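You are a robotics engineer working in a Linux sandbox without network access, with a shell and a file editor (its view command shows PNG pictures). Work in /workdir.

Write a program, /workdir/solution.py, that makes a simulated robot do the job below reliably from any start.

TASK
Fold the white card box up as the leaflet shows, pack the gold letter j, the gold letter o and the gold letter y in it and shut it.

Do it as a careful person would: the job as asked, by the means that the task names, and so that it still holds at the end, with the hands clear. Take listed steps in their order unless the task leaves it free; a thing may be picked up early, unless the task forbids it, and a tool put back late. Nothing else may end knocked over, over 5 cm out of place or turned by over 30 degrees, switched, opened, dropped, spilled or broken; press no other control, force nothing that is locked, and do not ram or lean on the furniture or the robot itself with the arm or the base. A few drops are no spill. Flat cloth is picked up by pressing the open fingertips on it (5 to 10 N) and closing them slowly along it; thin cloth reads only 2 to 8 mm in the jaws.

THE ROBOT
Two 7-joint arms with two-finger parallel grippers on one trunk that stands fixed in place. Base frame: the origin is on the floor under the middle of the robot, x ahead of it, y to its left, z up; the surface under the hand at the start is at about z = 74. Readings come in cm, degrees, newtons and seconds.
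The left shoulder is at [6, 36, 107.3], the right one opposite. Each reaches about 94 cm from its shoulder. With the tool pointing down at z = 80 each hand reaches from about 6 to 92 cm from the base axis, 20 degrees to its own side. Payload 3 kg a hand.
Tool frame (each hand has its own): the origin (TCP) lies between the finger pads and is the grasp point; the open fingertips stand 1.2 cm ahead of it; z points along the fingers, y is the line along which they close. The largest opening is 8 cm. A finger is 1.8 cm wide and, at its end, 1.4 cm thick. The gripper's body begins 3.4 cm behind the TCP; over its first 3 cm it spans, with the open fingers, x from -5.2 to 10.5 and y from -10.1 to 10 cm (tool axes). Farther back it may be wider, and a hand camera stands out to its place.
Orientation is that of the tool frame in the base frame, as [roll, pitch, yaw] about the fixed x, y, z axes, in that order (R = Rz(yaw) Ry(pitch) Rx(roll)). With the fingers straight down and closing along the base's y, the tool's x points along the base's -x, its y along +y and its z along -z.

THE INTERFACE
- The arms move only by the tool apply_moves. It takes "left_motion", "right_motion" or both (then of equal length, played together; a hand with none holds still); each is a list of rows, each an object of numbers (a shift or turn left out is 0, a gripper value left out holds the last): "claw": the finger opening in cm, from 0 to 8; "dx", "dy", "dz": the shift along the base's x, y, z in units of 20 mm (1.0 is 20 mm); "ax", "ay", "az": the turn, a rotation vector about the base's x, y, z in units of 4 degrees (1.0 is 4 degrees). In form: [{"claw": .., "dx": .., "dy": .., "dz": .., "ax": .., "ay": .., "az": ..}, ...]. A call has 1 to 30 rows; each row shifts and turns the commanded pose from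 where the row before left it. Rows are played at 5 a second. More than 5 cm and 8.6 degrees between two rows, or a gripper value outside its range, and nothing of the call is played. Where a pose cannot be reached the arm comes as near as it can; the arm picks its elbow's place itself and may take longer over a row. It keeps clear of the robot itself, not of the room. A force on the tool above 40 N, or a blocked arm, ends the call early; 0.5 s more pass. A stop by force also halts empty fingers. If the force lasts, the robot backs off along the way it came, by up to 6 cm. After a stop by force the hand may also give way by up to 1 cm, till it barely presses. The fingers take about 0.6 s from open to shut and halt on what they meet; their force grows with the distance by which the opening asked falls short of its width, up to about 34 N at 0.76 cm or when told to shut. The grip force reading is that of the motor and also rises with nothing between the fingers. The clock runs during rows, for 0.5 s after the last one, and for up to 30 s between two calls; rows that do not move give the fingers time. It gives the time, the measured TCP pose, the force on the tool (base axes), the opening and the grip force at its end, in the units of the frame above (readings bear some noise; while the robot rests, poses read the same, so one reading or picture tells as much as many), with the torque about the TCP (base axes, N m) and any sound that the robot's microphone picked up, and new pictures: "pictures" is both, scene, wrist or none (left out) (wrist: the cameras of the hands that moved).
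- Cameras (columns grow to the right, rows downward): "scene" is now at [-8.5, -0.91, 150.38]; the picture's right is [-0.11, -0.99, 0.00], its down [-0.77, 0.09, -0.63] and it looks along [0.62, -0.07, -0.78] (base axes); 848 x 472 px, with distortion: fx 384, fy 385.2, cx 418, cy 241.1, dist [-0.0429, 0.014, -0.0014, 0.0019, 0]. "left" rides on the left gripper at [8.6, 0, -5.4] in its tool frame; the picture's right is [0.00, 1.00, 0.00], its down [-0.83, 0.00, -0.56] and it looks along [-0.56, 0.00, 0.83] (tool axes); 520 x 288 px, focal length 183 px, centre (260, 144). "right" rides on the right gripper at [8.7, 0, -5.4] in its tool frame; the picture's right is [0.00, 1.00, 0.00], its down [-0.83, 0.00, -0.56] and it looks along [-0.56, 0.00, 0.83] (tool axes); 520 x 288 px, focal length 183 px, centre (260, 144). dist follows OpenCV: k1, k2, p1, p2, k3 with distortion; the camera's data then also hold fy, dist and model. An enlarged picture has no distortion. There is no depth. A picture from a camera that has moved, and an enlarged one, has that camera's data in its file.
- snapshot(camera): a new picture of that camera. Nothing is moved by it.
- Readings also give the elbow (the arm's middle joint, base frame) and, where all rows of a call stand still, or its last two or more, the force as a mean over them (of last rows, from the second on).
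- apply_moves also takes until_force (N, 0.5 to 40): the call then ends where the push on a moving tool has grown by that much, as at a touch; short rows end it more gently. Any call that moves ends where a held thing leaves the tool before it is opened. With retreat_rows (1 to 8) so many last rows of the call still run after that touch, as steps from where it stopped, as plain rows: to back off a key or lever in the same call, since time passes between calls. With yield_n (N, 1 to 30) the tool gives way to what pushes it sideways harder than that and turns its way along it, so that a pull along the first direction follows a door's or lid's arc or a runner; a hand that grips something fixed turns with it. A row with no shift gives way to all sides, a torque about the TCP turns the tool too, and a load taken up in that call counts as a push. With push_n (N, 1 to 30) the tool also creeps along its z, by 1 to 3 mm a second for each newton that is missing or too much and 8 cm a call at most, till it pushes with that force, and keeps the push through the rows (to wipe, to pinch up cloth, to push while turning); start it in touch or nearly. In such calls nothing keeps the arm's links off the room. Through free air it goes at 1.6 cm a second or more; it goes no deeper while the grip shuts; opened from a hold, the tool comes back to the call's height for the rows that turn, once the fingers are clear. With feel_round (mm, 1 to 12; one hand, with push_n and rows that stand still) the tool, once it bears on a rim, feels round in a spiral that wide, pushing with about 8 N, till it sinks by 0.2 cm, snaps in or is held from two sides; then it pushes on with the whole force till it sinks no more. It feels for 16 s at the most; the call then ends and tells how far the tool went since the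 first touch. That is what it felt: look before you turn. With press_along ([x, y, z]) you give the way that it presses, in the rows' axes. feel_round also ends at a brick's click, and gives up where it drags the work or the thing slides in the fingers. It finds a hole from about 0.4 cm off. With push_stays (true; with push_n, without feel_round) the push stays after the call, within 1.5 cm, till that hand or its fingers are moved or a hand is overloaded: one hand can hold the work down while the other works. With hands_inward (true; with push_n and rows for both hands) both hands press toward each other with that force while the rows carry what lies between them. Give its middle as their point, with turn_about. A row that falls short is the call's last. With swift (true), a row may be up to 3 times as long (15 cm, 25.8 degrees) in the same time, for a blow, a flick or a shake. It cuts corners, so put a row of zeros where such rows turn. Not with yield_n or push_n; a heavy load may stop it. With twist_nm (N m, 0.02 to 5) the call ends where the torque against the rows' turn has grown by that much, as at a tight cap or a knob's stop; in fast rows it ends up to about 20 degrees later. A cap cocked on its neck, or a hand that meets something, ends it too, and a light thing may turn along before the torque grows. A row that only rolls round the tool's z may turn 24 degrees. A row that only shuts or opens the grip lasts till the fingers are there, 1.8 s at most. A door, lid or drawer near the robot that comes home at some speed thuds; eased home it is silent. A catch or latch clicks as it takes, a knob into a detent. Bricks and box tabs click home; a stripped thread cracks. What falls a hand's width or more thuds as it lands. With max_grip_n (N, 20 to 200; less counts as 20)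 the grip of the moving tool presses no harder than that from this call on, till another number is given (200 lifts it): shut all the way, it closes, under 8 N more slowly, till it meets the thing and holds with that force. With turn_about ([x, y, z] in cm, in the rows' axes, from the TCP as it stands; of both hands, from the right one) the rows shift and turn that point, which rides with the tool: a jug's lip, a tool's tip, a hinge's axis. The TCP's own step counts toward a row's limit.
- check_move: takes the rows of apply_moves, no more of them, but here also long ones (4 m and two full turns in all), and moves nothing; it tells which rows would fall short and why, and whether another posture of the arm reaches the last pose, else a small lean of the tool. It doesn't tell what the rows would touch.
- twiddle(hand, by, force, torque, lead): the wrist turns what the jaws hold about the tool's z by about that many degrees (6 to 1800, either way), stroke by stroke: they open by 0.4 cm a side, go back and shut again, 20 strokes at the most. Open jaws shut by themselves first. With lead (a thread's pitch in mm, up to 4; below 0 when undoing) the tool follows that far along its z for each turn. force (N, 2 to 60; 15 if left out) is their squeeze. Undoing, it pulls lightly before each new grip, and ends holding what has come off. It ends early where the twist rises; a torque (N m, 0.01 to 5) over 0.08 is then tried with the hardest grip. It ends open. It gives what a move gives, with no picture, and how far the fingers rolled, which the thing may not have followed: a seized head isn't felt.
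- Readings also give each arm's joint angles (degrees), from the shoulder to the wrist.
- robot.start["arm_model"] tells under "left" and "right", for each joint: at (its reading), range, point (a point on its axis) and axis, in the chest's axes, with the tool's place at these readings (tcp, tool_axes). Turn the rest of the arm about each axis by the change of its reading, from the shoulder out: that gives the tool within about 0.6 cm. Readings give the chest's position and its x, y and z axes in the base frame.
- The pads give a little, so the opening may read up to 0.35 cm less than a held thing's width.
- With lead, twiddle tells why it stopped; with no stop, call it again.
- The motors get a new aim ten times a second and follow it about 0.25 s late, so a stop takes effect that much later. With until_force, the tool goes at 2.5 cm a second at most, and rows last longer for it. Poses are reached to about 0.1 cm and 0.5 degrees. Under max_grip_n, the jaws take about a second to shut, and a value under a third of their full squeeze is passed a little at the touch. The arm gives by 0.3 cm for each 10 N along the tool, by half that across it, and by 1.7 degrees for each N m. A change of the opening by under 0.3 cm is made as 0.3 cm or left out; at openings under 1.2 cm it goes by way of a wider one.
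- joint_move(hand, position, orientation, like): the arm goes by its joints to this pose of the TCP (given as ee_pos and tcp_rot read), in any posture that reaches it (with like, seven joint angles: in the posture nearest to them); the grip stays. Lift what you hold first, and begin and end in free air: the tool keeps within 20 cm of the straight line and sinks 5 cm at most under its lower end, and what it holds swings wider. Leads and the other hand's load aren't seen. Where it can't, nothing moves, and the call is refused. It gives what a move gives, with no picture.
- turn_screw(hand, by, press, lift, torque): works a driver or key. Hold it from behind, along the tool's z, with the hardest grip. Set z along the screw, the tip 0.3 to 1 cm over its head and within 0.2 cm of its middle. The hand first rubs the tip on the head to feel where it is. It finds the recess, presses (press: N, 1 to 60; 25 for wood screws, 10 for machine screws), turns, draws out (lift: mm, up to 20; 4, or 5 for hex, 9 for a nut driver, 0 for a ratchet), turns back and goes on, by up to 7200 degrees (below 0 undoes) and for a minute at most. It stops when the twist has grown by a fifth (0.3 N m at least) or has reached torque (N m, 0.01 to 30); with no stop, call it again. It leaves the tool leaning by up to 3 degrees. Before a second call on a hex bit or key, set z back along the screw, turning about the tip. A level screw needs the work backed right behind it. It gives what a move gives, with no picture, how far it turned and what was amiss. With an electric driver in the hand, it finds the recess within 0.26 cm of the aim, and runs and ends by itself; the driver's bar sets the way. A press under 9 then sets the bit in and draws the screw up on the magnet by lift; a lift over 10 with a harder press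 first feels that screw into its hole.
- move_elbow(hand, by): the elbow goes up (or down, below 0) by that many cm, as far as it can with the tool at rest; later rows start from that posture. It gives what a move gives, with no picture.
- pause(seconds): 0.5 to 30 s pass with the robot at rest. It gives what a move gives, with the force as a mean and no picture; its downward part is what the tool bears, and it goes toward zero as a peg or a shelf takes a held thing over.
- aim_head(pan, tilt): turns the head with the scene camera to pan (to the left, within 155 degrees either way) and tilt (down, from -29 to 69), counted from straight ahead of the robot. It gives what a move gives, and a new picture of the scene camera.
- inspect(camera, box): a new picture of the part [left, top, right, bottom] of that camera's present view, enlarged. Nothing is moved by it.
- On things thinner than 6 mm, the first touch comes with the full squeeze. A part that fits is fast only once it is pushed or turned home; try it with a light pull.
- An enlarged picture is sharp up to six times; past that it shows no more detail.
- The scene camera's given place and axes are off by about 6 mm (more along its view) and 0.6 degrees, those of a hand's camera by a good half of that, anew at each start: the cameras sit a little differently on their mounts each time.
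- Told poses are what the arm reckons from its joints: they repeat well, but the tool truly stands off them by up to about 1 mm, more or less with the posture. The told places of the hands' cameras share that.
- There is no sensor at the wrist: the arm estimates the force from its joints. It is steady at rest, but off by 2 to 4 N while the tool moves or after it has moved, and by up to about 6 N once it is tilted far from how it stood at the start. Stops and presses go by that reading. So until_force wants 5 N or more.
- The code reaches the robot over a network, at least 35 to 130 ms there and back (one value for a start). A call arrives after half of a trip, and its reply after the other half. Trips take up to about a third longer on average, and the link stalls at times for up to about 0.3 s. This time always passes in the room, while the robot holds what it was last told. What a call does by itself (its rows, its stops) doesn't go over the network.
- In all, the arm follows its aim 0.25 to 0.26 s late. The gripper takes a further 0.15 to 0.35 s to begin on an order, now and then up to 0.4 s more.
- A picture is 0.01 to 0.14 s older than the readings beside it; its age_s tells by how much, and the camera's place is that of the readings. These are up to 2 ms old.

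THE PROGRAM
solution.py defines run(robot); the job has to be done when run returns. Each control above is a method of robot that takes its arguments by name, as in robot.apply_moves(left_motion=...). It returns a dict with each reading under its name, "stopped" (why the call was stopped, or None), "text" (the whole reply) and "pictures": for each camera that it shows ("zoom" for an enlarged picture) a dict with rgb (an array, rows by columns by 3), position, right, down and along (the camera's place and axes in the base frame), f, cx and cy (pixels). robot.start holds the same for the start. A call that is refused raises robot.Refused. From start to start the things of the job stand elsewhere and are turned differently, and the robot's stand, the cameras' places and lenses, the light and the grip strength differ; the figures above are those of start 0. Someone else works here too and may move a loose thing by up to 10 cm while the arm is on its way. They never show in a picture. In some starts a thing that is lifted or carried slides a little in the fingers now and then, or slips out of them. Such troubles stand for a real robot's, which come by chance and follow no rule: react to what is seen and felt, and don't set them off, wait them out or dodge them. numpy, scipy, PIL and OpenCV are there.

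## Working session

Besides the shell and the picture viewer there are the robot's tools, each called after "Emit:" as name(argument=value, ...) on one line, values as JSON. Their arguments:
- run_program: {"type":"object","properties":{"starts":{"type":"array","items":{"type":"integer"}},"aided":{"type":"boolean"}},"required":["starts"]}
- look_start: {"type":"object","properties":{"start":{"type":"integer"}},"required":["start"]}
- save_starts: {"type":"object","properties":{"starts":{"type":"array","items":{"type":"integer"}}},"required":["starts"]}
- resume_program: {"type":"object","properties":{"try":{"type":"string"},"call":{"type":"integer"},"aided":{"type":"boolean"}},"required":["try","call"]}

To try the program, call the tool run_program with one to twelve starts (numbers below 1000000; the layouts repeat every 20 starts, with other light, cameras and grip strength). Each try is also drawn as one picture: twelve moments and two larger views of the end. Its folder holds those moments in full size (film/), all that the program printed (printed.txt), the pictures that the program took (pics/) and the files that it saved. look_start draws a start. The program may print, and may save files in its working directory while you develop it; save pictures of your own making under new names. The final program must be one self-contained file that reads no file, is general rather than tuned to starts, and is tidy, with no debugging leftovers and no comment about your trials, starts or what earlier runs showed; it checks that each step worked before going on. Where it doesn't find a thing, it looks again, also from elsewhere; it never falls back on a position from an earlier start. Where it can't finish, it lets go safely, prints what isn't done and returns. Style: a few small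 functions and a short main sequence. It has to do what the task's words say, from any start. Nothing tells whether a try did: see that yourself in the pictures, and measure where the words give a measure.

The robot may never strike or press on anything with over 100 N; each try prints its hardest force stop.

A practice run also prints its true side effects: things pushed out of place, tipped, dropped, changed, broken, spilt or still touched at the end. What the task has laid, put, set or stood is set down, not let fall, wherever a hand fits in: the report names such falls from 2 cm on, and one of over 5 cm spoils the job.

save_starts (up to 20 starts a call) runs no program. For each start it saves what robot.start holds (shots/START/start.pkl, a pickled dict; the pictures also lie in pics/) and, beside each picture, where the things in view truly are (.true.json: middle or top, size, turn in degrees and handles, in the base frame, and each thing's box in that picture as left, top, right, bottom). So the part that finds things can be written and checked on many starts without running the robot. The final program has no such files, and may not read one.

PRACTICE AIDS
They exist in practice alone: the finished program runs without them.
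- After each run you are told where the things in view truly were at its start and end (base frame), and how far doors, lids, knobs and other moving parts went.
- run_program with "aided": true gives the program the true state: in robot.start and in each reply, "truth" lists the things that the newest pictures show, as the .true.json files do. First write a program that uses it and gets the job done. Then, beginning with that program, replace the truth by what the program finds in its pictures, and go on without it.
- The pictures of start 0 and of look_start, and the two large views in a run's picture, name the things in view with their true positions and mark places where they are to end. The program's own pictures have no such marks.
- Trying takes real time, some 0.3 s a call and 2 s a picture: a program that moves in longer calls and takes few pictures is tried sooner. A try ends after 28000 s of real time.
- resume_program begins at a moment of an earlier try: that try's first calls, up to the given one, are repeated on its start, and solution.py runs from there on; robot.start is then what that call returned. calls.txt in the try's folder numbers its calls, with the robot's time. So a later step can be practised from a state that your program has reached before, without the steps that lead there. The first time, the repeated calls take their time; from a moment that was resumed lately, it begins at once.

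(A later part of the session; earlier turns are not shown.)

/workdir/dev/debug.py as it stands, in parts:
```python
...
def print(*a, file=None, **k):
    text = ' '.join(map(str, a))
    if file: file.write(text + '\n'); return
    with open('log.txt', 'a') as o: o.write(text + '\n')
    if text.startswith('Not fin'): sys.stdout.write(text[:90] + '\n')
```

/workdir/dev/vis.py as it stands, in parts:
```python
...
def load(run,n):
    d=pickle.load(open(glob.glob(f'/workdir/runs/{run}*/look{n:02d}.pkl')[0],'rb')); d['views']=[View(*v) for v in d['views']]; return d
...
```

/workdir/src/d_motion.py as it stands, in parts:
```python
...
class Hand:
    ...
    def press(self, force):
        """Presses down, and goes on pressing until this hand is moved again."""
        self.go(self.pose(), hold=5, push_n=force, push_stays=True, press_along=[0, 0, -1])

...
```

```bash
cd /workdir; cat > /tmp/fw.py <<'EOF'
import sys,glob,pickle
for d in sorted(sum([glob.glob(f'/workdir/runs/{r}_*') for r in sys.argv[1:]],[])):
    out=[];on=False
    for f in sorted(glob.glob(d+'/look*.pkl')):
        P=pickle.load(open(f,'rb')); t=P['true']
        if 'lock' in P['tag']: on=True
        if on and t:
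            s=f"{t['rim']:.0f}/{t[('side',1)]:.0f}/{t[('side',-1)]:.0f}" + ('' if t['front']>87 else '!%d'%t['front'])
            if not out or out[-1].split(':')[1]!=s: out.append(P['tag'][:8]+':'+s)
    print(d.split('/')[-1], *out)
EOF
python3 /tmp/fw.py 072 077 078 081 082 | cut -c1-260
```

```text
072_start23 lock_fro:88/90/89 raise_li:87/90/89 fold_win:86/90/89 look:85/90/89 fold_fla:84/90/89 raise_fo:87/90/89 shut_lid:88/90/89 shut_lid:88/90/90
072_start24 lock_fro:70/91/88 raise_li:40/85/88!52 raise_li:38/85/88!52
072_start30 lock_fro:80/90/89 fold_fla:79/90/89 crease_w:78/90/89 raise_fo:80/90/89 shut_lid:82/90/89
072_start32 lock_fro:54/85/85!21 raise_li:54/85/85!14 raise_li:40/85/85!7 raise_li:52/85/85!7 raise_li:53/85/85!13
072_start35 lock_fro:79/90/89 raise_li:77/90/89 fold_win:76/90/89 look:74/90/89 fold_win:73/90/89 fold_win:72/90/89 look:42/86/85!51 fold_fla:40/86/85!52 fold_fla:40/86/85!51
072_start38 lock_fro:79/90/89 raise_li:80/90/89 crease_w:81/90/89 raise_fo:83/90/89 shut_lid:85/90/90
077_start41 lock_fro:80/91/89 fold_fla:81/90/89 raise_fo:82/90/89
077_start43 lock_fro:80/90/89 fold_win:79/90/89 look:80/90/89 fold_fla:79/90/89 crease_w:80/90/89 raise_fo:81/90/89 shut_lid:82/90/90
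077_start44 lock_fro:89/90/89 raise_li:88/90/89 fold_win:87/90/89 fold_win:86/90/89 crease_w:85/90/89 crease_w:84/90/89 raise_fo:86/90/89 raise_fo:87/90/89 shut_lid:88/90/89 shut_lid:88/90/91
077_start46 lock_fro:80/90/89 raise_li:77/90/89 fold_win:78/90/89 fold_fla:77/90/89 crease_w:78/90/89 raise_fo:83/90/89 shut_lid:88/90/89
077_start52
077_start53 lock_fro:79/90/89 raise_li:80/90/89 fold_win:81/90/89 fold_win:80/90/89 look:81/90/89 crease_w:82/90/89 raise_fo:83/90/89 shut_lid:85/90/90
077_start55 lock_fro:84/90/89 raise_li:81/90/89 raise_fo:84/90/89 shut_lid:87/90/90
077_start56
078_start61 lock_fro:88/90/89 fold_win:87/90/89 fold_win:86/90/89 fold_fla:85/90/89 crease_w:84/90/89 shut_lid:84/90/90
078_start62 lock_fro:80/90/89 fold_win:81/90/89 fold_fla:80/90/89 shut_lid:80/90/90
078_start64 lock_fro:89/90/89 raise_li:88/90/89 fold_win:87/90/89 fold_win:86/90/89 crease_w:85/90/89 crease_w:84/90/89 shut_lid:84/90/90
078_start66 lock_fro:88/90/89 raise_li:87/90/89 fold_win:86/90/89 look:85/90/89 fold_win:84/90/89 fold_fla:83/90/89 crease_w:82/90/89 shut_lid:82/90/90
078_start72
078_start74 lock_fro:80/90/89 fold_win:79/90/89 crease_w:78/90/89 raise_fo:79/90/89 shut_lid:79/90/90
078_start76
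078_start78 lock_fro:81/90/89 fold_win:82/90/89 look:81/90/89 look:82/90/89 raise_fo:83/90/89 shut_lid:83/90/90
081_start85 lock_fro:81/90/89 look:80/90/89 fold_fla:81/90/89 raise_fo:82/90/89 shut_lid:82/90/90
081_start87 lock_fro:88/90/89 raise_li:87/90/89 fold_win:86/90/89 fold_win:85/90/89 crease_w:84/90/89 shut_lid:84/90/90
081_start88 lock_fro:80/90/90 crease_w:80/90/89 shut_lid:81/90/89 shut_lid:88/90/89 shut_lid:88/89/89
081_start90 lock_fro:84/91/89 look:83/91/89 fold_win:82/91/89 fold_fla:81/91/89 raise_fo:81/90/89 shut_lid:81/90/90
081_start91 lock_fro:83/91/89 fold_win:82/91/89 fold_fla:81/90/89 crease_w:80/90/89 shut_lid:80/90/90
081_start92 lock_fro:79/90/59 raise_li:76/90/55 fold_win:74/90/56 look:72/90/56 fold_win:43/86/65!53
081_start96 lock_fro:79/90/89 raise_li:80/90/89 fold_win:79/90/89 crease_w:80/90/89 shut_lid:81/90/89 shut_lid:81/89/89
081_start97 lock_fro:80/91/89 raise_li:81/91/89 fold_fla:80/91/89 crease_w:80/90/89 look:81/90/89 shut_lid:82/90/89 shut_lid:82/89/89
081_start99 lock_fro:80/91/89 fold_fla:80/90/89 crease_w:81/90/89 shut_lid:82/90/90
082_start103 lock_fro:79/89/89 look:78/89/89 raise_li:76/89/89 fold_win:74/89/89 fold_win:73/89/89 fold_fla:72/89/89 crease_w:70/89/88 crease_w:45/85/84!51 crease_w:45/85/84!41 crease_w:45/85/84!40 raise_fo:45/85/84!41
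082_start108 lock_fro:84/89/89 raise_li:82/89/89 fold_win:81/89/89 fold_win:80/89/89 fold_fla:79/89/89 crease_w:78/89/89 crease_w:77/89/89 shut_lid:77/90/90
082_start109 lock_fro:79/89/89 raise_li:77/89/89 fold_win:75/89/89 look:74/89/89 look:73/89/89 fold_fla:70/89/89 crease_w:44/86/84!51 crease_w:43/86/84!52 crease_w:43/86/84!51 crease_w:42/86/84!51
082_start110 lock_fro:79/89/89 look:78/89/89 raise_li:77/89/89 fold_win:76/89/89 fold_win:74/89/89 crease_w:72/89/89 crease_w:72/88/89 look:70/88/88 look:45/85/85!46 shut_lid:45/90/90!40
082_start112 lock_fro:81/89/89 raise_li:78/89/89 fold_win:76/89/89 look:75/89/89 fold_win:74/89/89 look:72/89/89 fold_fla:44/86/86!51 crease_w:42/86/86!52 crease_w:41/86/86!52 crease_w:40/86/86!52 crease_w:41/86/86!52
082_start113 lock_fro:80/89/89 raise_li:79/89/89 fold_win:78/89/89 fold_win:77/89/89 fold_fla:76/89/89 crease_w:75/89/89 crease_w:74/89/89 look:46/85/85!51 shut_lid:46/90/90!41
082_start116 lock_fro:78/89/89 lock_fro:89/89/89 look:87/89/89 raise_li:86/89/89 fold_win:85/89/89 fold_win:84/89/89 fold_fla:83/89/89 crease_w:82/89/89 look:81/89/89
082_start117 lock_fro:78/89/89 raise_li:76/89/89 fold_win:75/89/89 fold_win:74/89/89 fold_fla:43/85/84!51 fold_fla:42/85/84!52 fold_fla:40/85/84!52
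```

```bash
cd /workdir; cat > /tmp/fw2.py <<'EOF'
import sys,glob,pickle
for d in sorted(sum([glob.glob(f'/workdir/runs/{r}_*') for r in sys.argv[1:]],[])):
    out=[];seq=[]
    for f in sorted(glob.glob(d+'/look*.pkl')):
        P=pickle.load(open(f,'rb')); t=P['true']
        if not t or 'rim' not in t: continue
        if P['tag'] in ('lift_inner_wall','raise_front_wall'): out.append(f"{P['tag'][:4]} {t['front']:.0f}/{t['rim']:.0f}/{t['inner']:.0f}"+(f" s{t[('side',1)]:.0f},{t[('side',-1)]:.0f} e{t[('ear',1,1)]:.0f},{t[('ear',-1,1)]:.0f}" if 'raise' in P['tag'] else ''))
        if 'lock' in P['tag']: out.append(f"LOCK {t['front']:.1f}/{t['rim']:.1f}/{t['inner']:.1f} s{t[('side',1)]:.1f},{t[('side',-1)]:.1f} e{t[('ear',1,1)]:.1f},{t[('ear',-1,1)]:.1f}")
        if P['tag']=='fold_flap': seq=[f"FLAP {t['front']:.1f}/{t['rim']:.1f}/{t['inner']:.1f} s{t[('side',1)]:.1f},{t[('side',-1)]:.1f}"]
    if out: print(d.split('/')[-1].replace('start',''), *out,*seq)
EOF
python3 /tmp/fw2.py 072 077 078 081 082 | cut -c1-230
```

```text
072_23 lift -0/29/4 rais 43/32/4 s86,84 e86,86 LOCK 89.5/88.2/91.1 s90.3,89.2 e89.6,89.6 FLAP 89.5/84.5/94.7 s90.2,89.1
072_24 lift -0/12/24 rais 43/14/22 s85,87 e86,88 LOCK 89.9/69.8/108.9 s90.8,88.4 e89.6,89.6
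072_30 lift 0/29/4 rais 43/30/4 s86,84 e86,87 LOCK 89.6/79.7/99.4 s90.4,88.8 e89.6,89.6 FLAP 89.6/79.1/100.0 s90.3,88.8
072_32 lift 0/29/4 rais 19/36/6 s85,85 e86,88 LOCK 21.2/53.9/5.4 s85.2,85.2 e86.0,88.5
072_35 lift -0/7/29 rais 45/10/24 s86,84 e87,86 LOCK 89.6/78.9/100.2 s90.0,88.9 e89.6,89.6 FLAP 51.3/40.5/72.3 s86.0,85.2
072_38 lift -0/30/5 rais 44/31/5 s85,85 e86,88 LOCK 89.6/79.3/99.8 s89.9,88.8 e89.6,89.6 FLAP 89.5/80.3/98.8 s89.8,88.8
077_41 lift -0/32/5 rais 44/30/4 s85,85 e86,88 LOCK 89.6/79.9/99.2 s90.7,89.0 e89.6,89.6 FLAP 89.5/80.9/98.2 s90.5,88.9
077_43 lift -0/32/3 rais 43/32/4 s85,84 e86,89 LOCK 89.6/80.1/99.0 s90.2,89.4 e89.6,89.6 FLAP 89.6/79.3/99.7 s90.1,89.3
077_44 lift 0/30/4 rais 34/36/9 s85,87 e87,87 LOCK 89.5/88.6/90.6 s89.9,89.2 e89.6,89.6 FLAP 89.5/85.8/93.4 s89.7,89.2
077_46 lift -0/32/3 rais 40/38/1 s86,85 e86,86 LOCK 89.6/79.9/99.2 s90.5,88.8 e89.6,89.6 FLAP 89.6/77.4/101.6 s90.3,88.7
077_53 lift -0/30/4 rais 43/32/3 s86,85 e86,88 LOCK 89.6/79.4/99.7 s89.8,88.8 e89.6,89.6 FLAP 89.5/81.1/98.0 s89.7,88.8
077_55 lift 0/30/5 rais 44/30/3 s85,85 e86,89 LOCK 89.5/84.2/95.0 s90.3,89.0 e89.6,89.6 FLAP 89.5/81.3/97.8 s90.2,88.9
078_61 lift -0/30/5 rais 44/31/3 s85,84 e87,88 LOCK 89.5/88.2/91.0 s90.2,89.2 e89.6,89.6 FLAP 89.5/85.3/93.9 s90.1,89.1
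078_62 lift -0/30/5 rais 45/31/3 s86,84 e87,89 LOCK 89.5/80.4/98.7 s89.8,88.8 e89.6,89.6 FLAP 89.5/80.4/98.7 s89.7,88.9
078_64 lift 0/31/2 rais 44/32/4 s85,87 e87,87 LOCK 89.5/89.0/90.2 s89.8,89.2 e89.6,89.6 FLAP 89.5/85.5/93.7 s89.7,89.1
078_66 lift -0/30/4 rais 44/32/3 s86,84 e86,86 LOCK 89.5/87.9/91.4 s90.3,89.2 e89.6,89.6 FLAP 89.5/83.0/96.2 s90.2,89.1
078_74 lift 0/33/2 rais 44/31/3 s86,84 e87,86 LOCK 89.6/79.8/99.3 s90.1,88.8 e89.6,89.6 FLAP 89.6/78.7/100.4 s90.0,88.8
078_78 lift -0/32/3 rais 44/32/3 s86,85 e85,86 LOCK 89.5/80.6/98.5 s90.2,88.8 e89.6,89.6 FLAP 89.5/82.0/97.1 s90.1,88.9
081_85 lift -0/30/4 rais 44/30/3 s86,85 e86,87 LOCK 89.5/81.1/98.0 s90.0,89.0 e89.6,89.6 FLAP 89.5/80.7/98.4 s89.9,88.9
081_87 lift 0/28/7 rais 40/32/2 s86,86 e89,88 LOCK 89.5/87.5/91.7 s90.3,89.2 e89.6,89.6 FLAP 89.5/85.0/94.2 s90.2,89.1
081_88 lift -0/30/4 rais 44/29/4 s85,85 e88,89 LOCK 89.6/79.8/99.3 s90.3,89.6 e89.6,89.6 FLAP 89.5/80.2/98.9 s90.1,89.5
081_90 lift 0/29/5 rais 43/32/3 s85,84 e87,86 LOCK 89.5/83.9/95.3 s90.8,89.0 e89.6,89.6 FLAP 89.5/81.2/97.9 s90.7,88.9
081_91 lift -0/32/2 rais 42/39/-0 s85,85 e88,88 LOCK 89.5/83.0/96.2 s90.6,89.0 e89.6,89.6 FLAP 89.5/81.1/98.0 s90.5,88.9
081_92 lift -0/9/27 rais 44/12/22 s85,71 e87,-12 LOCK 89.6/78.8/100.3 s90.1,59.1 e89.6,-7.8
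081_96 lift -0/31/4 rais 43/30/4 s85,84 e87,89 LOCK 89.6/79.4/99.7 s90.5,88.8 e89.6,89.6 FLAP 89.6/79.4/99.7 s90.4,88.8
081_97 lift 0/34/-1 rais 45/33/1 s85,84 e86,88 LOCK 89.6/80.2/98.9 s90.7,89.0 e89.6,89.6 FLAP 89.5/80.4/98.7 s90.6,88.9
081_99 lift 0/30/4 rais 43/31/4 s85,84 e85,87 LOCK 89.6/79.8/99.3 s90.6,88.9 e89.6,89.6 FLAP 89.6/79.8/99.2 s90.5,88.8
082_103 lift -0/31/4 rais 41/39/1 s85,84 e86,88 LOCK 89.6/78.9/100.2 s89.3,88.8 e89.6,89.6 FLAP 89.8/72.1/106.7 s89.0,88.7
082_108 lift -0/31/3 rais 44/31/2 s85,84 e86,90 LOCK 89.5/84.0/95.2 s89.0,89.0 e89.6,89.6 FLAP 89.6/78.6/100.4 s88.9,88.9
082_109 lift -0/28/7 rais 44/30/5 s86,84 e86,88 LOCK 89.6/78.7/100.4 s88.7,88.8 e89.6,89.6 FLAP 89.8/69.6/108.8 s88.7,88.7
082_110 lift -0/32/3 rais 43/31/4 s85,84 e86,88 LOCK 89.6/78.8/100.3 s88.6,88.8 e89.6,89.6 FLAP 89.7/73.5/105.4 s88.6,88.7
082_112 lift -0/8/30 rais 44/10/26 s86,85 e87,89 LOCK 89.5/80.6/98.5 s88.8,88.9 e89.6,89.6 FLAP 51.8/44.2/71.3 s85.7,85.8
082_113 lift -0/32/2 rais 43/32/2 s85,84 e86,89 LOCK 89.5/80.5/98.6 s88.8,88.9 e89.6,89.6 FLAP 89.7/75.5/103.4 s88.8,88.8
082_116 lift -0/30/4 rais 43/30/4 s86,84 e86,88 LOCK 89.6/78.1/100.9 s88.6,88.8 e89.6,89.6 LOCK 89.5/88.6/90.7 s89.3,89.3 e89.6,89.6 FLAP 89.5/83.2/95.9 s89.1,89.2
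082_117 lift -0/7/31 rais 44/10/24 s85,83 e86,86 LOCK 89.6/78.5/100.6 s88.6,88.8 e89.6,89.6 FLAP 52.0/40.2/70.9 s85.0,84.3
```

```bash
cd /workdir; cat > /tmp/fw3.py <<'EOF'
import sys,glob,pickle
for d in sorted(sum([glob.glob(f'/workdir/runs/{r}_*') for r in sys.argv[1:]],[])):
    out=[];on=False
    for f in sorted(glob.glob(d+'/look*.pkl')):
        P=pickle.load(open(f,'rb')); t=P['true']
        if 'crease' in P['tag']: on=True
        if on and t: out.append(f"{P['tag'][:4]} {t[('wing',1)]:.0f},{t[('wing',-1)]:.0f}"+(f" lid{t['lid']:.0f} s{t[('side',1)]:.1f}" if 'shut' in P['tag'] else ''))
    if out: print(d.split('/')[-1].replace('start',''), ' | '.join(out))
EOF
python3 /tmp/fw3.py 077 078 081 082 | cut -c1-200; grep -h "crease_wing" runs/082_start108/trace.txt | cut -c1-110 | head -24
```

```text
077_41 crea 88,54 | crea 88,88 | rais 88,88
077_43 crea 88,54 | crea 88,86 | rais 88,86 | look 88,86 | shut 88,88 lid95 s89.9
077_44 crea 90,54 | crea 90,90 | rais 90,90 | rais 90,90 | look 90,90 | shut 90,89 lid21 s89.5 | shut 90,90 lid15 s89.5
077_46 crea 87,54 | crea 87,89 | rais 87,89 | look 87,89 | shut 87,89 lid20 s90.1
077_53 crea 55,54 | crea 89,54 | crea 89,87 | rais 89,87 | look 89,87 | shut 88,88 lid95 s89.7
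077_55 crea 89,54 | crea 89,85 | rais 89,85 | look 89,85 | shut 89,88 lid95 s90.0
078_61 crea 90,54 | crea 90,85 | rais 90,85 | look 90,85 | shut 89,88 lid95 s89.9
078_62 crea 84,54 | crea 84,83 | rais 84,83 | look 84,83 | shut 88,88 lid94 s89.7
078_64 crea 89,55 | crea 89,89 | rais 89,89 | rais 89,89 | look 89,89 | shut 88,89 lid95 s89.7
078_66 crea 91,54 | crea 91,90 | rais 91,90 | look 91,90 | shut 91,89 lid95 s90.0
078_74 crea 88,54 | crea 88,85 | rais 88,85 | look 88,85 | shut 88,88 lid95 s89.8
078_78 crea 87,54 | crea 87,87 | rais 87,87 | look 87,87 | shut 88,88 lid95 s89.9
081_85 crea 89,54 | crea 89,87 | rais 89,87 | look 89,87 | shut 88,88 lid95 s89.8
081_87 crea 87,54 | crea 87,88 | rais 87,88 | look 87,88 | shut 88,88 lid94 s90.0
081_88 crea 84,54 | crea 84,88 | rais 84,88 | look 84,88 | shut 82,88 lid17 s89.5 | shut 82,88 lid18 s89.5 | shut 80,88 lid18 s89.1 | shut 79,88 lid19 s89.1
081_90 crea 88,54 | crea 88,87 | rais 88,87 | look 88,87 | shut 88,88 lid95 s90.4
081_91 crea 88,54 | crea 88,89 | rais 88,89 | look 88,89 | shut 88,89 lid95 s90.3
081_96 crea 83,54 | crea 83,85 | rais 83,85 | rais 83,85 | look 83,85 | shut 81,85 lid18 s89.7 | shut 78,85 lid19 s89.1 | shut 77,85 lid19 s88.8 | shut 76,85 lid19 s88.7
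081_97 crea 86,54 | crea 86,86 | rais 86,86 | look 86,86 | shut 84,86 lid17 s90.1 | shut 81,86 lid18 s89.7 | shut 80,86 lid19 s89.2 | shut 78,86 lid19 s88.8
081_99 crea 88,55 | crea 88,86 | rais 88,86 | look 88,86 | shut 88,88 lid94 s90.3
082_103 crea 88,54 | crea 88,82 | crea 88,82 | crea 88,82 | rais 88,82
082_108 crea 86,54 | crea 86,89 | rais 86,89 | look 86,89 | shut 88,89 lid95 s89.7
082_109 crea 92,54 | crea 92,54 | crea 92,54 | crea 92,54 | crea 92,54
082_110 crea 88,54 | crea 88,91 | rais 88,91 | look 88,91 | look 88,91 | shut 88,91 lid95 s89.8
082_112 crea 55,54 | crea 55,54 | crea 55,54 | crea 55,54
082_113 crea 89,54 | crea 88,92 | rais 88,92 | look 88,92 | look 88,92 | shut 89,92 lid94 s89.8
082_116 crea 88,54 | crea 88,92 | rais 88,92 | look 88,92
082_117 crea 54,55 | crea 54,55 | crea 54,55 | crea 54,55
236 crease_wing:860 l [52.19 -3.22 79.33] F[-2  5 18] g0.94/28.9 q[-22  74  71 113 -95  67 -86]
237 crease_wing:862 r [ 66.22 -34.4   78.04] F[0 0 2] g7.99/0.0 q[-64  78  71 112 -90  64 -45]
238 crease_wing:863 r [ 64.99 -34.39  77.72] F[2 0 1] g7.99/0.0 q[-65  77  71 114 -90  63 -44]
239 crease_wing:863 r [ 65.02 -34.34  77.29] F[ 1 -1  2] g7.99/0.0 q[-65  77  70 114 -90  63 -44]
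240 crease_wing:865 r [ 63.23 -34.59  77.86] F[ 6  2 11] g4.93/0.0 q[ -71   75   68  124 -107   51  -33]
241 crease_wing:865 r [ 62.11 -34.71  77.47] F[ 9  2 12] g2.43/0.4 q[ -73   75   68  126 -109   51  -32]
242 crease_wing:866 r [ 62.14 -34.71  77.35] F[ 0  1 25] g2.41/0.2 q[ -73   75   68  125 -109   51  -32]
244 crease_wing:868 r [ 65.95 -34.41  77.49] F[-6  0 10] g7.99/0.1 q[-65  77  70 114 -93  60 -44]
245 crease_wing:869 r [ 65.88 -34.51  86.09] F[ 0 -1  0] g7.99/0.1 q[-69  71  79 117 -85  65 -46]
253 crease_wing:860 l [52.26 -3.81 79.37] F[-3  6 20] g0.94/28.8 q[-21  73  71 112 -94  67 -86]
254 crease_wing:862 r [ 49.7  -35.84  77.94] F[ 0 -1  3] g7.99/0.0 q[-81  70  73 137 -83  68 -43]
255 crease_wing:863 r [ 50.89 -35.76  77.72] F[-1 -1  2] g7.99/0.1 q[-79  71  72 134 -83  68 -43]
256 crease_wing:863 r [ 50.9  -35.79  77.26] F[ 0 -2  3] g7.99/0.1 q[-79  71  72 134 -84  67 -43]
257 crease_wing:865 r [ 52.8  -35.73  77.81] F[-7 -2 16] g4.9/0.2 q[-70  72  72 122 -69  80 -49]
258 crease_wing:865 r [ 53.96 -35.67  77.42] F[-10  -2  18] g2.3/0.1 q[-68  73  71 119 -69  81 -50]
259 crease_wing:866 r [ 54.01 -35.65  77.34] F[-8 -2 24] g2.27/0.1 q[-67  73  71 119 -69  81 -50]
261 crease_wing:868 r [ 49.89 -35.93  77.6 ] F[ 4 -1  7] g7.99/0.0 q[-78  70  72 134 -79  70 -44]
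262 crease_wing:869 r [ 49.85 -35.95  86.41] F[0 1 2] g7.99/0.1 q[-84  66  85 136 -69  77 -46]
```

```bash
cd /workdir; sed -E 's/heard://g' runs/082_start116/log.txt | tail -22 | cut -c1-230; grep -n "move_box\|hold_front" runs/082_start116/trace.txt | tail -8 | cut -c1-120
```

```text
270 t648 fold_flap a345 back=36 lid=2 flap=64 mv 0.0,-0.1,-0 err -0.01 0.00 0.1 rim:50/83 inner:107/96 back:10/36
While trying to crease wing: stopped in row 4 (right hand): the force on the tool passed its limit at 40 N (the readings are from after the stop); the commanded pose is now the measured one
288 t688 crease_wing a338 back=0 lid=-0 wF=88 mv 0.0,-0.2,-1 err -0.14 -0.11 -0.2 rim:50/82 inner:109/97 rF15@crease_wing:865 crease_wing:868 stopped in row 4 (right hand): the force on the tool passed it
308 t737 crease_wing a306 back=0 lid=-0 wN=92 mv 0.2,-0.3,-1 err -0.11 -0.05 -0.3 rim:50/82 inner:110/97 wN:87/92 rF17@crease_wing:865
322 t773 raise_folded_lid a347 back=0 lid=4 mv 0.1,-0.2,0 err -0.08 -0.11 -0.2 rim:47/82 inner:110/97 back:26/0
329 t788 look a340  mv 0.1,0.1,0 err -0.07 0.00 -0.2 rim:46/81 inner:110/98
330 j 12.9,29.9,330 true 12.9,29.9,0.9,330 t0 yaw-90
331 j 12.9,29.9,330 true 12.9,29.9,0.9,330 t0 yaw-120
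While packing the letter j: stopped in row 2 (left hand): the force on the tool passed its limit at 40 N (the readings are from after the stop); the commanded pose is now the measured one
340 j None true -8.5,2.6,2.3,6 t90 yaw-90 grip 1.12/3.8 carry_letter:1105 stopped in row 12 (left hand): the held thing left the tool; t carry_letter:1109 stopped in row 2 (left hand): the force on the tool passed its
341 j None true -8.5,2.6,2.3,6 t90 yaw-90
342 j -8.4,1.0,84 true -8.5,2.6,2.3,6 t90 yaw-90
343 o 4.6,25.7,336 true 4.7,25.7,0.9,329 t0 yaw-90
344 o 4.7,25.7,330 true 4.7,25.7,0.9,329 t0 yaw-114
352 o -1.7,-3.7,282 true -1.6,-3.4,1.2,89 t0 yaw-90 grip 3.48/6.8
353 y -11.1,20.6,315 true -11.0,20.6,0.9,315 t0 yaw-90
354 y -10.9,20.6,315 true -11.0,20.6,0.9,315 t0 yaw-135
363 y None true 4.0,-0.8,1.2,5 t0 yaw-90 pick_letter:1090 stopped in row 6 (left hand): the held thing left the tool; th grip 1.12/3.2
364 y None true 4.0,-0.8,1.2,5 t0 yaw-90
365 y None true 4.0,-0.8,1.2,5 t0 yaw-90
366 y None true 4.0,-0.8,1.2,5 t0 yaw-90
Not finished: the letter y is nowhere to be seen
242:258 hold_front:723 l [60.87 -3.07 79.38] F[-1  0  2] g0.93/35.0 q[ -19   76   69   99  -90   63 -108]
255:271 hold_front:722 l [60.99 -3.16 79.39] F[ 0 -1  2] g2.95/0.1 q[ -19   75   68   99  -90   63 -108]
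256:272 hold_front:723 l [61.   -3.15 79.39] F[ 0 -1  2] g0.93/35.2 q[ -19   75   68   99  -90   63 -107]
272:289 hold_front:722 l [61.07 -3.45 79.33] F[-2  1  2] g3.01/0.0 q[ -18   75   68   99  -90   62 -110]
273:290 hold_front:723 l [61.07 -3.44 79.31] F[-1  1  2] g0.93/35.0 q[ -18   75   68   99  -90   62 -109]
303:323 hold_front:722 l [61.14 -4.28 79.41] F[-1 -1  3] g2.98/0.0 q[ -11   65   57   98  -78   52 -111]
304:324 hold_front:723 l [61.07 -3.96 79.34] F[-1 -1  2] g0.93/35.4 q[ -12   64   57   98  -78   52 -111]
305:325 move_box:737 l [59.16 -2.39 79.34] F[2 0 1] g0.93/34.8 q[ -14   62   57  104  -79   50 -109]
```

```bash
cd /workdir; for r in 081_start92 082_start112 082_start117 081_start97 082_start113 082_start109; do echo $r; n=$(grep -n "raise_front_wall" runs/$r/trace.txt | head -1 | cut -d: -f1); head -$n runs/$r/trace.txt | grep " peel:" | grep " l \[" | tail -7 | cut -c1-62; grep lift_inner runs/$r/log.txt | cut -c1-150; done
```

```text
081_start92
142 peel:559 l [44.87  4.02 83.41] F[1 0 0] g0.0/30.3 q[-31  5
143 peel:560 l [44.91  4.13 78.36] F[1 0 0] g0.0/30.1 q[-26  5
144 peel:560 l [44.95  4.11 76.55] F[2 0 1] g0.0/29.9 q[-24  5
145 peel:565 l [44.92  4.   76.59] F[2 0 1] g0.0/29.9 q[-25  5
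146 peel:567 l [44.89  3.38 76.6 ] F[2 2 0] g0.0/29.9 q[-23  5
147 peel:572 l [44.83 -1.91 82.06] F[1 2 1] g0.0/30.6 q[-20  5
148 peel:574 l [44.9   4.34 83.25] F[ 0 -1  0] g0.0/30.2 q[-31
153 t360 lift_inner_wall a319 front=-0 rim=9 inner=27 mv 0.2,-0.1,-0 err 0.20 0.12 0.3 rim:29/9 inner:6/27 eNf:96/-10
082_start112
146 peel:559 l [44.21  3.93 83.41] F[2 0 0] g0.0/32.0 q[-31  5
147 peel:560 l [44.17  3.94 78.44] F[0 0 0] g0.0/32.7 q[-26  5
148 peel:560 l [44.17  3.98 76.55] F[-1  0  0] g0.0/33.0 q[-24
149 peel:565 l [44.17  3.97 76.55] F[-1 -1  0] g0.0/32.7 q[-24
150 peel:567 l [44.18  3.24 76.62] F[ 1  0 -1] g0.0/32.1 q[-23
151 peel:572 l [44.15 -2.02 82.05] F[1 5 2] g0.0/32.2 q[-20  5
152 peel:574 l [44.14  4.18 83.26] F[ 1 -3 -1] g0.0/32.5 q[-31
157 t385 lift_inner_wall a328 front=-0 rim=8 inner=30 mv 0.1,-0.1,0 err 0.03 0.02 0.2 rim:29/8 inner:6/30
082_start117
122 peel:559 l [58.03  7.06 83.53] F[-1  1  1] g0.0/22.9 q[-26
123 peel:560 l [58.04  6.98 78.5 ] F[-1 -1  1] g0.0/22.8 q[-23
124 peel:560 l [58.08  7.05 76.53] F[ 2 -1  1] g0.0/22.6 q[-22
125 peel:565 l [58.09  7.09 76.59] F[-1  0  0] g0.0/22.3 q[-22
126 peel:567 l [58.15  6.2  76.56] F[2 1 0] g0.0/22.8 q[-21  6
127 peel:572 l [58.46  0.67 82.28] F[1 2 5] g0.0/22.6 q[-16  5
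128 peel:574 l [58.07  7.31 83.64] F[ 1 -1  1] g0.0/22.5 q[-27
133 t328 lift_inner_wall a285 front=-0 rim=7 inner=31 mv -0.1,-0.1,0 err 0.04 -0.04 0.2 rim:31/7 inner:2/31
081_start97
136 peel:559 l [58.17  6.36 83.48] F[1 0 0] g0.0/33.1 q[-25  5
137 peel:560 l [58.25  6.43 78.43] F[1 0 1] g0.0/33.3 q[-22  5
138 peel:560 l [58.11  6.45 76.56] F[ 0 -2  0] g0.0/33.2 q[-21
139 peel:565 l [58.28  6.52 76.59] F[ 1 -1  0] g0.0/33.2 q[-21
140 peel:567 l [58.3   5.86 76.6 ] F[ 2  1 -2] g0.0/33.5 q[-20
141 peel:572 l [58.43  0.32 82.65] F[3 3 4] g0.0/32.9 q[-15  5
142 peel:574 l [58.21  6.75 83.67] F[ 0 -2  1] g0.0/33.0 q[-26
147 t346 lift_inner_wall a356 front=0 rim=34 inner=-1 mv 0.3,-0.0,0 err 0.06 -0.04 0.4 rim:24/34 inner:7/-1
082_start113
122 peel:559 l [53.62  0.89 83.48] F[1 0 2] g0.0/16.2 q[-18  5
123 peel:560 l [53.65  0.89 78.49] F[1 2 2] g0.0/16.4 q[-14  5
124 peel:560 l [53.55  0.85 76.52] F[1 0 2] g0.0/16.4 q[-13  5
125 peel:565 l [53.64  0.96 76.53] F[1 0 1] g0.0/16.6 q[-13  5
126 peel:567 l [53.74  0.19 76.59] F[2 2 2] g0.0/16.6 q[-11  5
127 peel:572 l [53.3  -5.26 82.62] F[4 4 6] g0.0/16.1 q[ -8  5
128 peel:574 l [53.54  1.21 83.71] F[1 0 2] g0.0/16.7 q[-18  5
133 t323 lift_inner_wall a305 front=-0 rim=32 inner=2 mv 0.0,0.1,-0 err -0.01 -0.01 0.1 
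082_start109
122 peel:559 l [52.21 10.58 83.4 ] F[0 0 1] g0.0/30.9 q[-38  5
123 peel:560 l [52.18 10.62 78.37] F[ 0 -1  0] g0.0/30.7 q[-34
124 peel:560 l [52.17 10.62 76.54] F[0 0 1] g0.0/31.1 q[-32  5
125 peel:565 l [52.22 10.61 76.53] F[0 0 2] g0.0/31.3 q[-32  5
126 peel:567 l [52.15  9.84 76.57] F[0 2 1] g0.0/30.8 q[-31  5
127 peel:572 l [51.82  4.66 82.19] F[-2  3  9] g0.0/31.4 q[-28
128 peel:574 l [52.23 10.88 83.26] F[-1 -1  1] g0.0/31.0 q[-38
133 t315 lift_inner_wall a371 front=-0 rim=28 inner=7 mv 0.0,-0.1,1 err -0.12 -0.00 -0.3 
```

```bash
cd /workdir; grep -n "carry_letter\|set_down\|pick_letter" runs/082_start116/trace.txt | cut -c1-95; ls runs/082_start116/ | tr '\n' ' '; cat > /tmp/sh.py <<'EOF'
import pickle,sys,numpy as np
from PIL import Image
ims=[pickle.load(open(f,'rb'))['view'][1]['rgb'] for f in sys.argv[1:]]
while len(ims)%2: ims.append(np.zeros_like(ims[0]))
Image.fromarray(np.vstack([np.hstack(ims[i:i+2]) for i in range(0,len(ims),2)]).astype('uint8')).save('/tmp/sh.png')
EOF
```

```text
312:332 pick_letter:1087 l [81.7  16.11 76.98] F[ 0 -1  0] g3.03/0.1 q[ -8  80  50  50 -54  68 
313:333 pick_letter:1090 l [81.69 16.09 77.01] F[ 0 -1  2] g1.12/3.8 q[ -8  80  50  50 -54  68 
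314:334 carry_letter:1105 l [68.05 12.81 79.4 ] F[-2  0 -1] g1.27/9.5 q[-25  62  55  96 -60  56
315:335 carry_letter:1105 l [61.18 -8.6  83.89] F[0 0 0] g1.09/4.0 q[  -4   67   62   83  -62  
316:336 carry_letter:1109 l [61.15 -8.79 82.43] F[-1  0  3] g1.11/4.1 q[  -4   69   62   83  -6
317:337 set_down:1116 l [61.21 -8.87 82.39] F[-1  0  1] g1.12/4.6 q[  -4   69   62   82  -63   
318:338 set_down:1117 l [61.22 -8.75 82.41] F[-1  0  1] g2.33/0.1 q[  -4   69   62   83  -63   
319:339 set_down:1118 l [61.23 -8.61 86.22] F[-2  0 -1] g2.33/0.1 q[  -5   66   63   84  -61   
325:345 pick_letter:1087 l [71.12 13.65 77.09] F[0 1 2] g6.34/0.1 q[-22  66  52  88 -59  57 -82
326:346 pick_letter:1090 l [71.13 13.67 77.13] F[0 1 2] g3.48/6.8 q[-22  66  52  88 -59  57 -82
327:347 carry_letter:1105 l [ 59.83 -14.28  84.01] F[-2 -1  1] g3.48/6.9 q[ 15  59  41  76 -40 
328:348 carry_letter:1109 l [ 59.89 -14.24  79.63] F[ 0 -1  2] g3.48/6.7 q[ 16  63  39  74 -42 
329:349 set_down:1116 l [ 59.84 -14.31  77.66] F[-1 -2  0] g3.48/7.1 q[ 17  65  38  74 -42  56 
330:350 set_down:1117 l [ 59.83 -14.41  77.77] F[-2 -3 -1] g5.58/0.0 q[ 17  64  38  74 -42  56 
331:351 set_down:1118 l [ 59.77 -14.46  86.22] F[0 0 0] g5.58/0.1 q[ 14  57  42  76 -40  62  51
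335:355 pick_letter:1087 l [53.54 10.39 77.17] F[-1  0  2] g2.98/0.0 q[-31  55  57 122 -70  47 
336:356 pick_letter:1090 l [53.53 10.39 77.19] F[-1  1  2] g1.0/0.1 q[-31  55  57 122 -70  47 -
337:357 pick_letter:1090 l [53.45 10.46 77.17] F[0 0 4] g1.12/3.2 q[-31  54  57 122 -70  47 -73
338:358 carry_letter:1105 l [ 65.93 -13.61  83.95] F[0 2 1] g1.12/3.6 q[ 14  71  51  57 -51  70
339:359 carry_letter:1109 l [ 65.96 -13.58  79.6 ] F[-2 -2  2] g1.12/4.2 q[ 15  75  48  55 -52 
340:360 set_down:1116 l [ 66.   -13.54  78.37] F[-1  0  0] g1.12/4.2 q[ 16  76  48  54 -52  67 
341:361 set_down:1117 l [ 65.9  -13.55  78.36] F[ 1 -2  1] g2.33/0.1 q[ 16  76  48  55 -52  67 
342:362 set_down:1118 l [ 65.77 -13.52  86.14] F[-1  0  0] g2.33/0.1 q[ 14  68  50  58 -48  71 
calls.txt film film.png letter26.pkl letter27.pkl letter28.pkl letter29.pkl letter30.pkl letter31.pkl letter32.pkl letter33.pkl letter34.pkl letter35.pkl letter36.pkl letter37.pkl letter38.pkl letter39.pkl log.txt look03.pkl look04.pkl look05.pkl look06.pkl look07.pkl look08.pkl look09.pkl look10.pkl look11.pkl look12.pkl look13.pkl look14.pkl look15.pkl look16.pkl look17.pkl look18.pkl look19.pkl look20.pkl look21.pkl look22.pkl look23.pkl look24.pkl look25.pkl pics printed.txt search01.pkl search02.pkl solution.py trace.txt 
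```

```bash
cd /workdir/runs/082_start116; python3 /tmp/sh.py letter27.pkl letter28.pkl letter30.pkl letter33.pkl letter35.pkl letter36.pkl; python3 - <<'EOF'
import pickle
for n in (26,28,33,36):
    P=pickle.load(open(f'letter{n}.pkl','rb')); s=P['shape']; print(n,{k:round(s[k],1) for k in ('x','y','yaw')}, [(k[-1],t['centre'],t['yaw'],t['tilt']) for k,t in P['things'].items() if 'letter' in k or k=='white card box'])
EOF
```

```text
26 {'x': np.float64(61.9), 'y': np.float64(-10.8), 'yaw': np.float64(-10.2)} [('x', [62.0, -10.8, 75.3], 170.0, 0), ('j', [79.9, 16.3, 76.0], -40.0, 0), ('o', [70.6, 13.9, 76.0], -45.0, 0), ('y', [54.8, 11.4, 76.0], -55.0, 0)]
28 {'x': np.float64(61.9), 'y': np.float64(-10.8), 'yaw': np.float64(-10.2)} [('x', [60.5, -17.1, 75.3], 180.0, 0), ('j', [54.0, -6.7, 77.4], -4.0, 90), ('o', [71.1, 13.7, 76.0], -41.0, 0), ('y', [54.8, 11.4, 76.0], -55.0, 0)]
33 {'x': np.float64(61.9), 'y': np.float64(-10.8), 'yaw': np.float64(-10.2)} [('x', [60.5, -16.3, 75.3], 179.0, 0), ('j', [54.0, -6.7, 77.4], -4.0, 90), ('o', [59.8, -13.9, 76.3], 79.0, 0), ('y', [54.8, 11.4, 76.0], -55.0, 0)]
36 {'x': np.float64(61.9), 'y': np.float64(-10.8), 'yaw': np.float64(-10.2)} [('x', [61.0, -16.0, 75.3], 178.0, 0), ('j', [54.1, -6.7, 77.4], -90.0, 90), ('o', [60.1, -13.6, 76.3], 78.0, 0), ('y', [65.7, -12.3, 76.3], -5.0, 0)]
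```

View /tmp/sh.png

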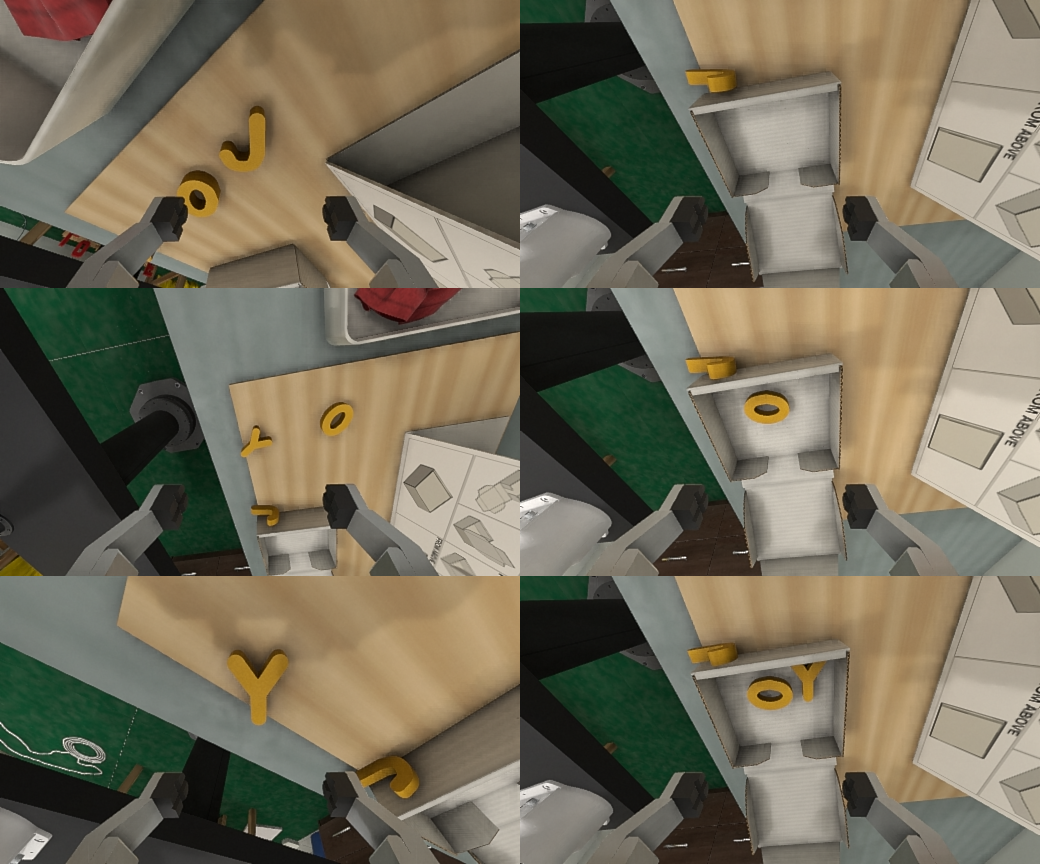

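```bash
cd /workdir; for d in runs/07[278]_* runs/08[12]_*; do grep -E "^[0-9]+ [joy] |While pack" $d/log.txt | sed -E 's/stopped in row ([0-9]+) \(left hand\): /r\1 /g; s/the held thing left the tool; th?/HELD/g; s/While packing the letter//' | grep -E "grip|^ [joy]:" | grep -E "carry_letter:[0-9]+ r|^ [joy]:|None| t[1-9][0-9] " | sed "s/^/$(basename $d | sed s/start//) /" | cut -c1-170; done; echo; cat runs/07[278]_*/log.txt runs/08[12]_*/log.txt | grep -c " grip "; cat runs/07[278]_*/log.txt runs/08[12]_*/log.txt | grep " grip " | sed -E 's/^[0-9]+ ([joy]).*grip ([0-9.]+)\/([0-9.]+).*/\1 \2 \3/' | awk '{printf "%s:%.1f/%.0f ", $1,$2,$3}'
```

```text
072_30  y: it slipped out of the fingers
072_30 333 y None true -7.0,17.7,0.8,284 t0 yaw-90 grip 5.04/6.3 carry_letter:1061 r8 HELD
077_41  j: the hand met something on its way down
077_41  j: the hand met something on its way down
077_41  j: the hand met something on its way down
077_41  j: the hand met something on its way down
077_41  j: the hand met something on its way down
077_41  j: the hand met something on its way down
077_41  j: the hand met something on its way down
077_41  j: the hand met something on its way down
077_43 297 j -1.7,3.7,90 true -1.5,3.6,1.1,86 t0 yaw-90 grip 4.92/8.3 carry_letter:1074 r1 HELD carry_letter:1074 r8 HELD
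077_43  o: it slipped out of the fingers
077_43 308 o None true 27.4,29.7,0.8,357 t0 yaw-90 grip 3.41/8.2 carry_letter:1074 r2 HELD
077_44  j: the hand met something on its way down
078_61  j: the hand met something on its way down
078_62 307 y 4.5,-0.4,0 true 4.4,-0.4,1.1,358 t0 yaw-90 grip 5.25/7.6 carry_letter:1100 r6 HELD
078_66  j: it slipped out of the fingers
078_66 305 j None true 16.0,31.2,0.8,258 t0 yaw-90 pick_letter:1085 r5 HELD grip 4.93/8.0 carry_letter:1100 r2 HELD
078_74  j: r2 the force on the tool passed its limit at 40 N (the readings are from after the stop); the commanded pose is now the measured one
081_85  j: the fingers missed it
081_85  o: it slipped out of the fingers
081_85 310 o None true 2.5,26.7,0.8,264 t0 yaw-90 grip 3.49/6.7 carry_letter:1104 r7 HELD
081_87  o: it slipped out of the fingers
081_87 311 o None true 3.4,25.0,0.8,309 t0 yaw-90 grip 4.45/18.4 carry_letter:1104 r1 HELD carry_letter:1104 r7 HELD
081_87 333 y 4.6,-0.2,180 true 4.5,-0.2,1.1,179 t0 yaw-90 grip 1.09/4.1 carry_letter:1104 r3 HELD
081_88  j: the hand met something on its way down
081_88  j: the hand met something on its way down
081_88  y: it slipped out of the fingers
081_88 326 y None true 14.0,26.6,0.9,0 t0 yaw-90 pick_letter:1089 r5 HELD grip 0.96/33.7
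081_96  o: it slipped out of the fingers
081_96 329 o None true 1.1,24.1,0.8,324 t0 yaw-90 grip 3.28/31.9 carry_letter:1104 r1 HELD carry_letter:1104 r5 HELD
081_96  y: it slipped out of the fingers
081_96 350 y None true -1.6,16.3,0.8,313 t0 yaw-90 grip 4.97/7.3 carry_letter:1104 r17 HELD carry_letter:1104 left   row 8 (row 8: the arm is stretched; short by 1.2 cm a
081_96  y: it slipped out of the fingers
081_96 360 y None true -1.4,16.5,0.8,319 t0 yaw-90 grip 5.0/11.2 carry_letter:1104 r2 HELD carry_letter:1104 left   row 16 (row 16: the arm is stretched; short by 1.0 cm 
081_96  y: it slipped out of the fingers
081_96 371 y None true 1.2,17.2,0.8,318 t0 yaw-90 pick_letter:1089 r5 HELD grip 1.12/3.9 carry_letter:1104 r8 HELD carry_letter:1104 left   row 11 (row 11: the arm is str
081_99  j: the fingers missed it
081_99 304 j -1.8,4.0,90 true -1.8,4.0,1.1,86 t0 yaw-90 grip 4.94/5.0 carry_letter:1104 r2 HELD
082_110  y: the hand met something on its way down
082_113  j: the fingers missed it
082_116  j: r2 the force on the tool passed its limit at 40 N (the readings are from after the stop); the commanded pose is now the measured one
082_116 340 j None true -8.5,2.6,2.3,6 t90 yaw-90 grip 1.12/3.8 carry_letter:1105 r12 HELD carry_letter:1109 r2 the force on the tool passed its
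082_116 363 y None true 4.0,-0.8,1.2,5 t0 yaw-90 pick_letter:1090 r6 HELD grip 1.12/3.2

88
j:5.0/7 o:3.5/7 y:1.0/15 j:5.4/8 o:3.4/7 y:5.0/6 y:5.2/8 j:1.1/5 o:3.5/7 y:5.0/8 j:4.9/8 o:3.4/8 o:4.2/7 y:1.1/4 j:0.8/23 o:3.5/6 y:1.1/4 j:5.1/6 o:3.5/7 y:1.1/4 j:5.0/6 o:3.5/7 y:0.8/24 j:1.1/3 o:4.5/9 y:1.1/4 j:5.1/5 o:3.5/6 y:5.1/8 j:1.1/4 o:3.5/6 y:5.2/8 j:1.1/4 o:3.5/6 y:1.1/4 j:4.9/8 j:1.1/4 o:3.5/7 y:1.1/4 j:5.0/6 o:3.5/6 y:1.1/5 j:1.1/4 o:3.5/6 y:5.0/6 j:4.9/7 o:3.5/7 o:3.4/8 y:1.1/5 j:1.2/3 o:4.5/18 o:3.5/6 y:1.1/4 j:1.1/7 o:3.5/7 y:1.0/34 y:5.0/8 j:1.1/4 o:3.6/8 y:1.1/4 j:5.1/5 o:3.5/6 y:1.2/4 j:1.1/4 o:3.3/32 o:4.8/7 y:5.0/7 y:5.0/11 y:1.1/4 y:4.9/7 j:5.0/6 o:3.4/7 y:1.1/4 j:4.9/5 o:3.5/7 y:1.1/5 j:1.1/3 o:3.5/6 y:1.1/4 j:1.1/4 o:3.5/7 y:5.1/6 j:1.1/3 o:3.5/7 y:1.1/3 j:1.1/4 o:3.5/7 y:1.1/3 
```

```bash
cd /workdir
cat dev/ev.py; cat dev/vis.py | head -20
```

```text
# replays the looks of runs without truth: ev.py RUNPREFIX...
from vis import *
import os
EXP=dict(lift_inner_wall=(0,28,5),raise_front_wall=(45,32,3),lock_front_wall=(90,80,100),raise_lid=(35,5),raise_folded_lid=(28,5),shut_lid=(88,94))
def replay(folder,quiet=False):
    shape=None; ms=[]
    for f in sorted(glob.glob(folder+'/look*.pkl')):
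        d=pickle.load(open(f,'rb')); V=[View(*v) for v in d['views']]; T=d['true']; t=time.time()
        if len(V)>3:
            mounts={(h,i):.3 for h in('left','right') for i in range(6)}
            shape=fit(V,{k:v for k,v in d['prior'].items() if k not in mounts},{'x':2,'y':2,'yaw':2,**mounts},(2,1.2,.8,.4,.25,.2))
            if not quiet: print('  mounts',np.round([shape[k] for k in mounts],2))
        else:
            if shape is None: shape=d['prior']
            shape=track(V,{**shape,**{k:d['prior'][k] for k in('x','y','yaw')}},([OPEN_LID] if d['tag']=='shut_lid' and len(d['folds'])==1 else [])+list(d['folds']) or ([OPEN_LID] if d['tag'] in('fold_flap','crease_wing','fold_wing') else [])+([dict(zip(d['hinges'],EXP.get(d['tag'],[90])))] if d['hinges'] else []))
        m=agreement(V,shape); T=T or d['shape']
        e=[shape[k]-T[k] for k in('x','y','yaw')]
        bad=[k for k in PANELS if k in T and abs(shape.get(k,0)-T[k])>(7 if k in d['hinges'] else 12) and k not in('rim','inner','flap') and not(k=='back' and d['tag']!='shut_lid')]
        ms.append(int(m))
        if bad or max(abs(e[0]),abs(e[1]),abs(e[2])/4)>.25 or not quiet: print(f[-6:-4],d['tag'][:16].ljust(16),'%5.2f %5.2f %4.1f'%tuple(e),'%d'%m,*[f'{short(k)}:{shape.get(k,0):.0f}/{T.get(k,0):.0f}' for k in bad])
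    print('  agreed',*ms)
def job(folder):
    import io,contextlib
    o=io.StringIO()
    with contextlib.redirect_stdout(o): print(folder[14:]); replay(folder,True)
    return o.getvalue()
if __name__=='__main__':
    from multiprocessing import Pool
    print(''.join(Pool(2).map(job,[f for r in sys.argv[1:] for f in sorted(glob.glob(f'/workdir/runs/{r}*'))])))
import pickle,glob,sys,time,json
exec(''.join(open(f).read() for f in sorted(glob.glob('/workdir/src/*.py'))))
def short(k): return k if isinstance(k, str) else k[0][0] + ('F' if k[1] > 0 else 'N') + ('' if len(k) < 3 else 'f' if k[2] > 0 else 'b')
def load(run,n):
    d=pickle.load(open(glob.glob(f'/workdir/runs/{run}*/look{n:02d}.pkl')[0],'rb')); d['views']=[View(*v) for v in d['views']]; return d
def overlay(view,shape,k=3,half=(24,24),span=.25,mid=(0,-7,2)):
    im=cv2.resize(view.picture['rgb'][...,::-1],None,fx=k,fy=k,interpolation=cv2.INTER_CUBIC)
    px=view.pixels(rims(view,placements(shape))[0],shape); found,across,vis,ok=match_edges(view,shape,span)
    for p,f,v,o in zip(px,found,vis,ok):
        if v: cv2.circle(im,tuple(np.round((p+.5)*k-.5).astype(int)),1,(0,200,0) if o else (0,0,255),-1)
    x0=int(np.clip(np.median(px[:,0])-110,0,300)); y0=int(np.clip(px[:,1].min()-8,0,88))
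    return im[y0*k:(y0+200)*k,x0*k:(x0+220)*k]
if __name__=='__main__':
    ims=[]
    for n in sys.argv[3:]:
        d=load(sys.argv[1],int(n)); sh={**d['shape'],**d['true']} if sys.argv[2]=='t' else d['shape']
        ims.append(np.vstack([overlay(v,sh,2) for v in d['views'][-2:]]))
    cv2.imwrite('/tmp/m.png',np.hstack(ims))
```

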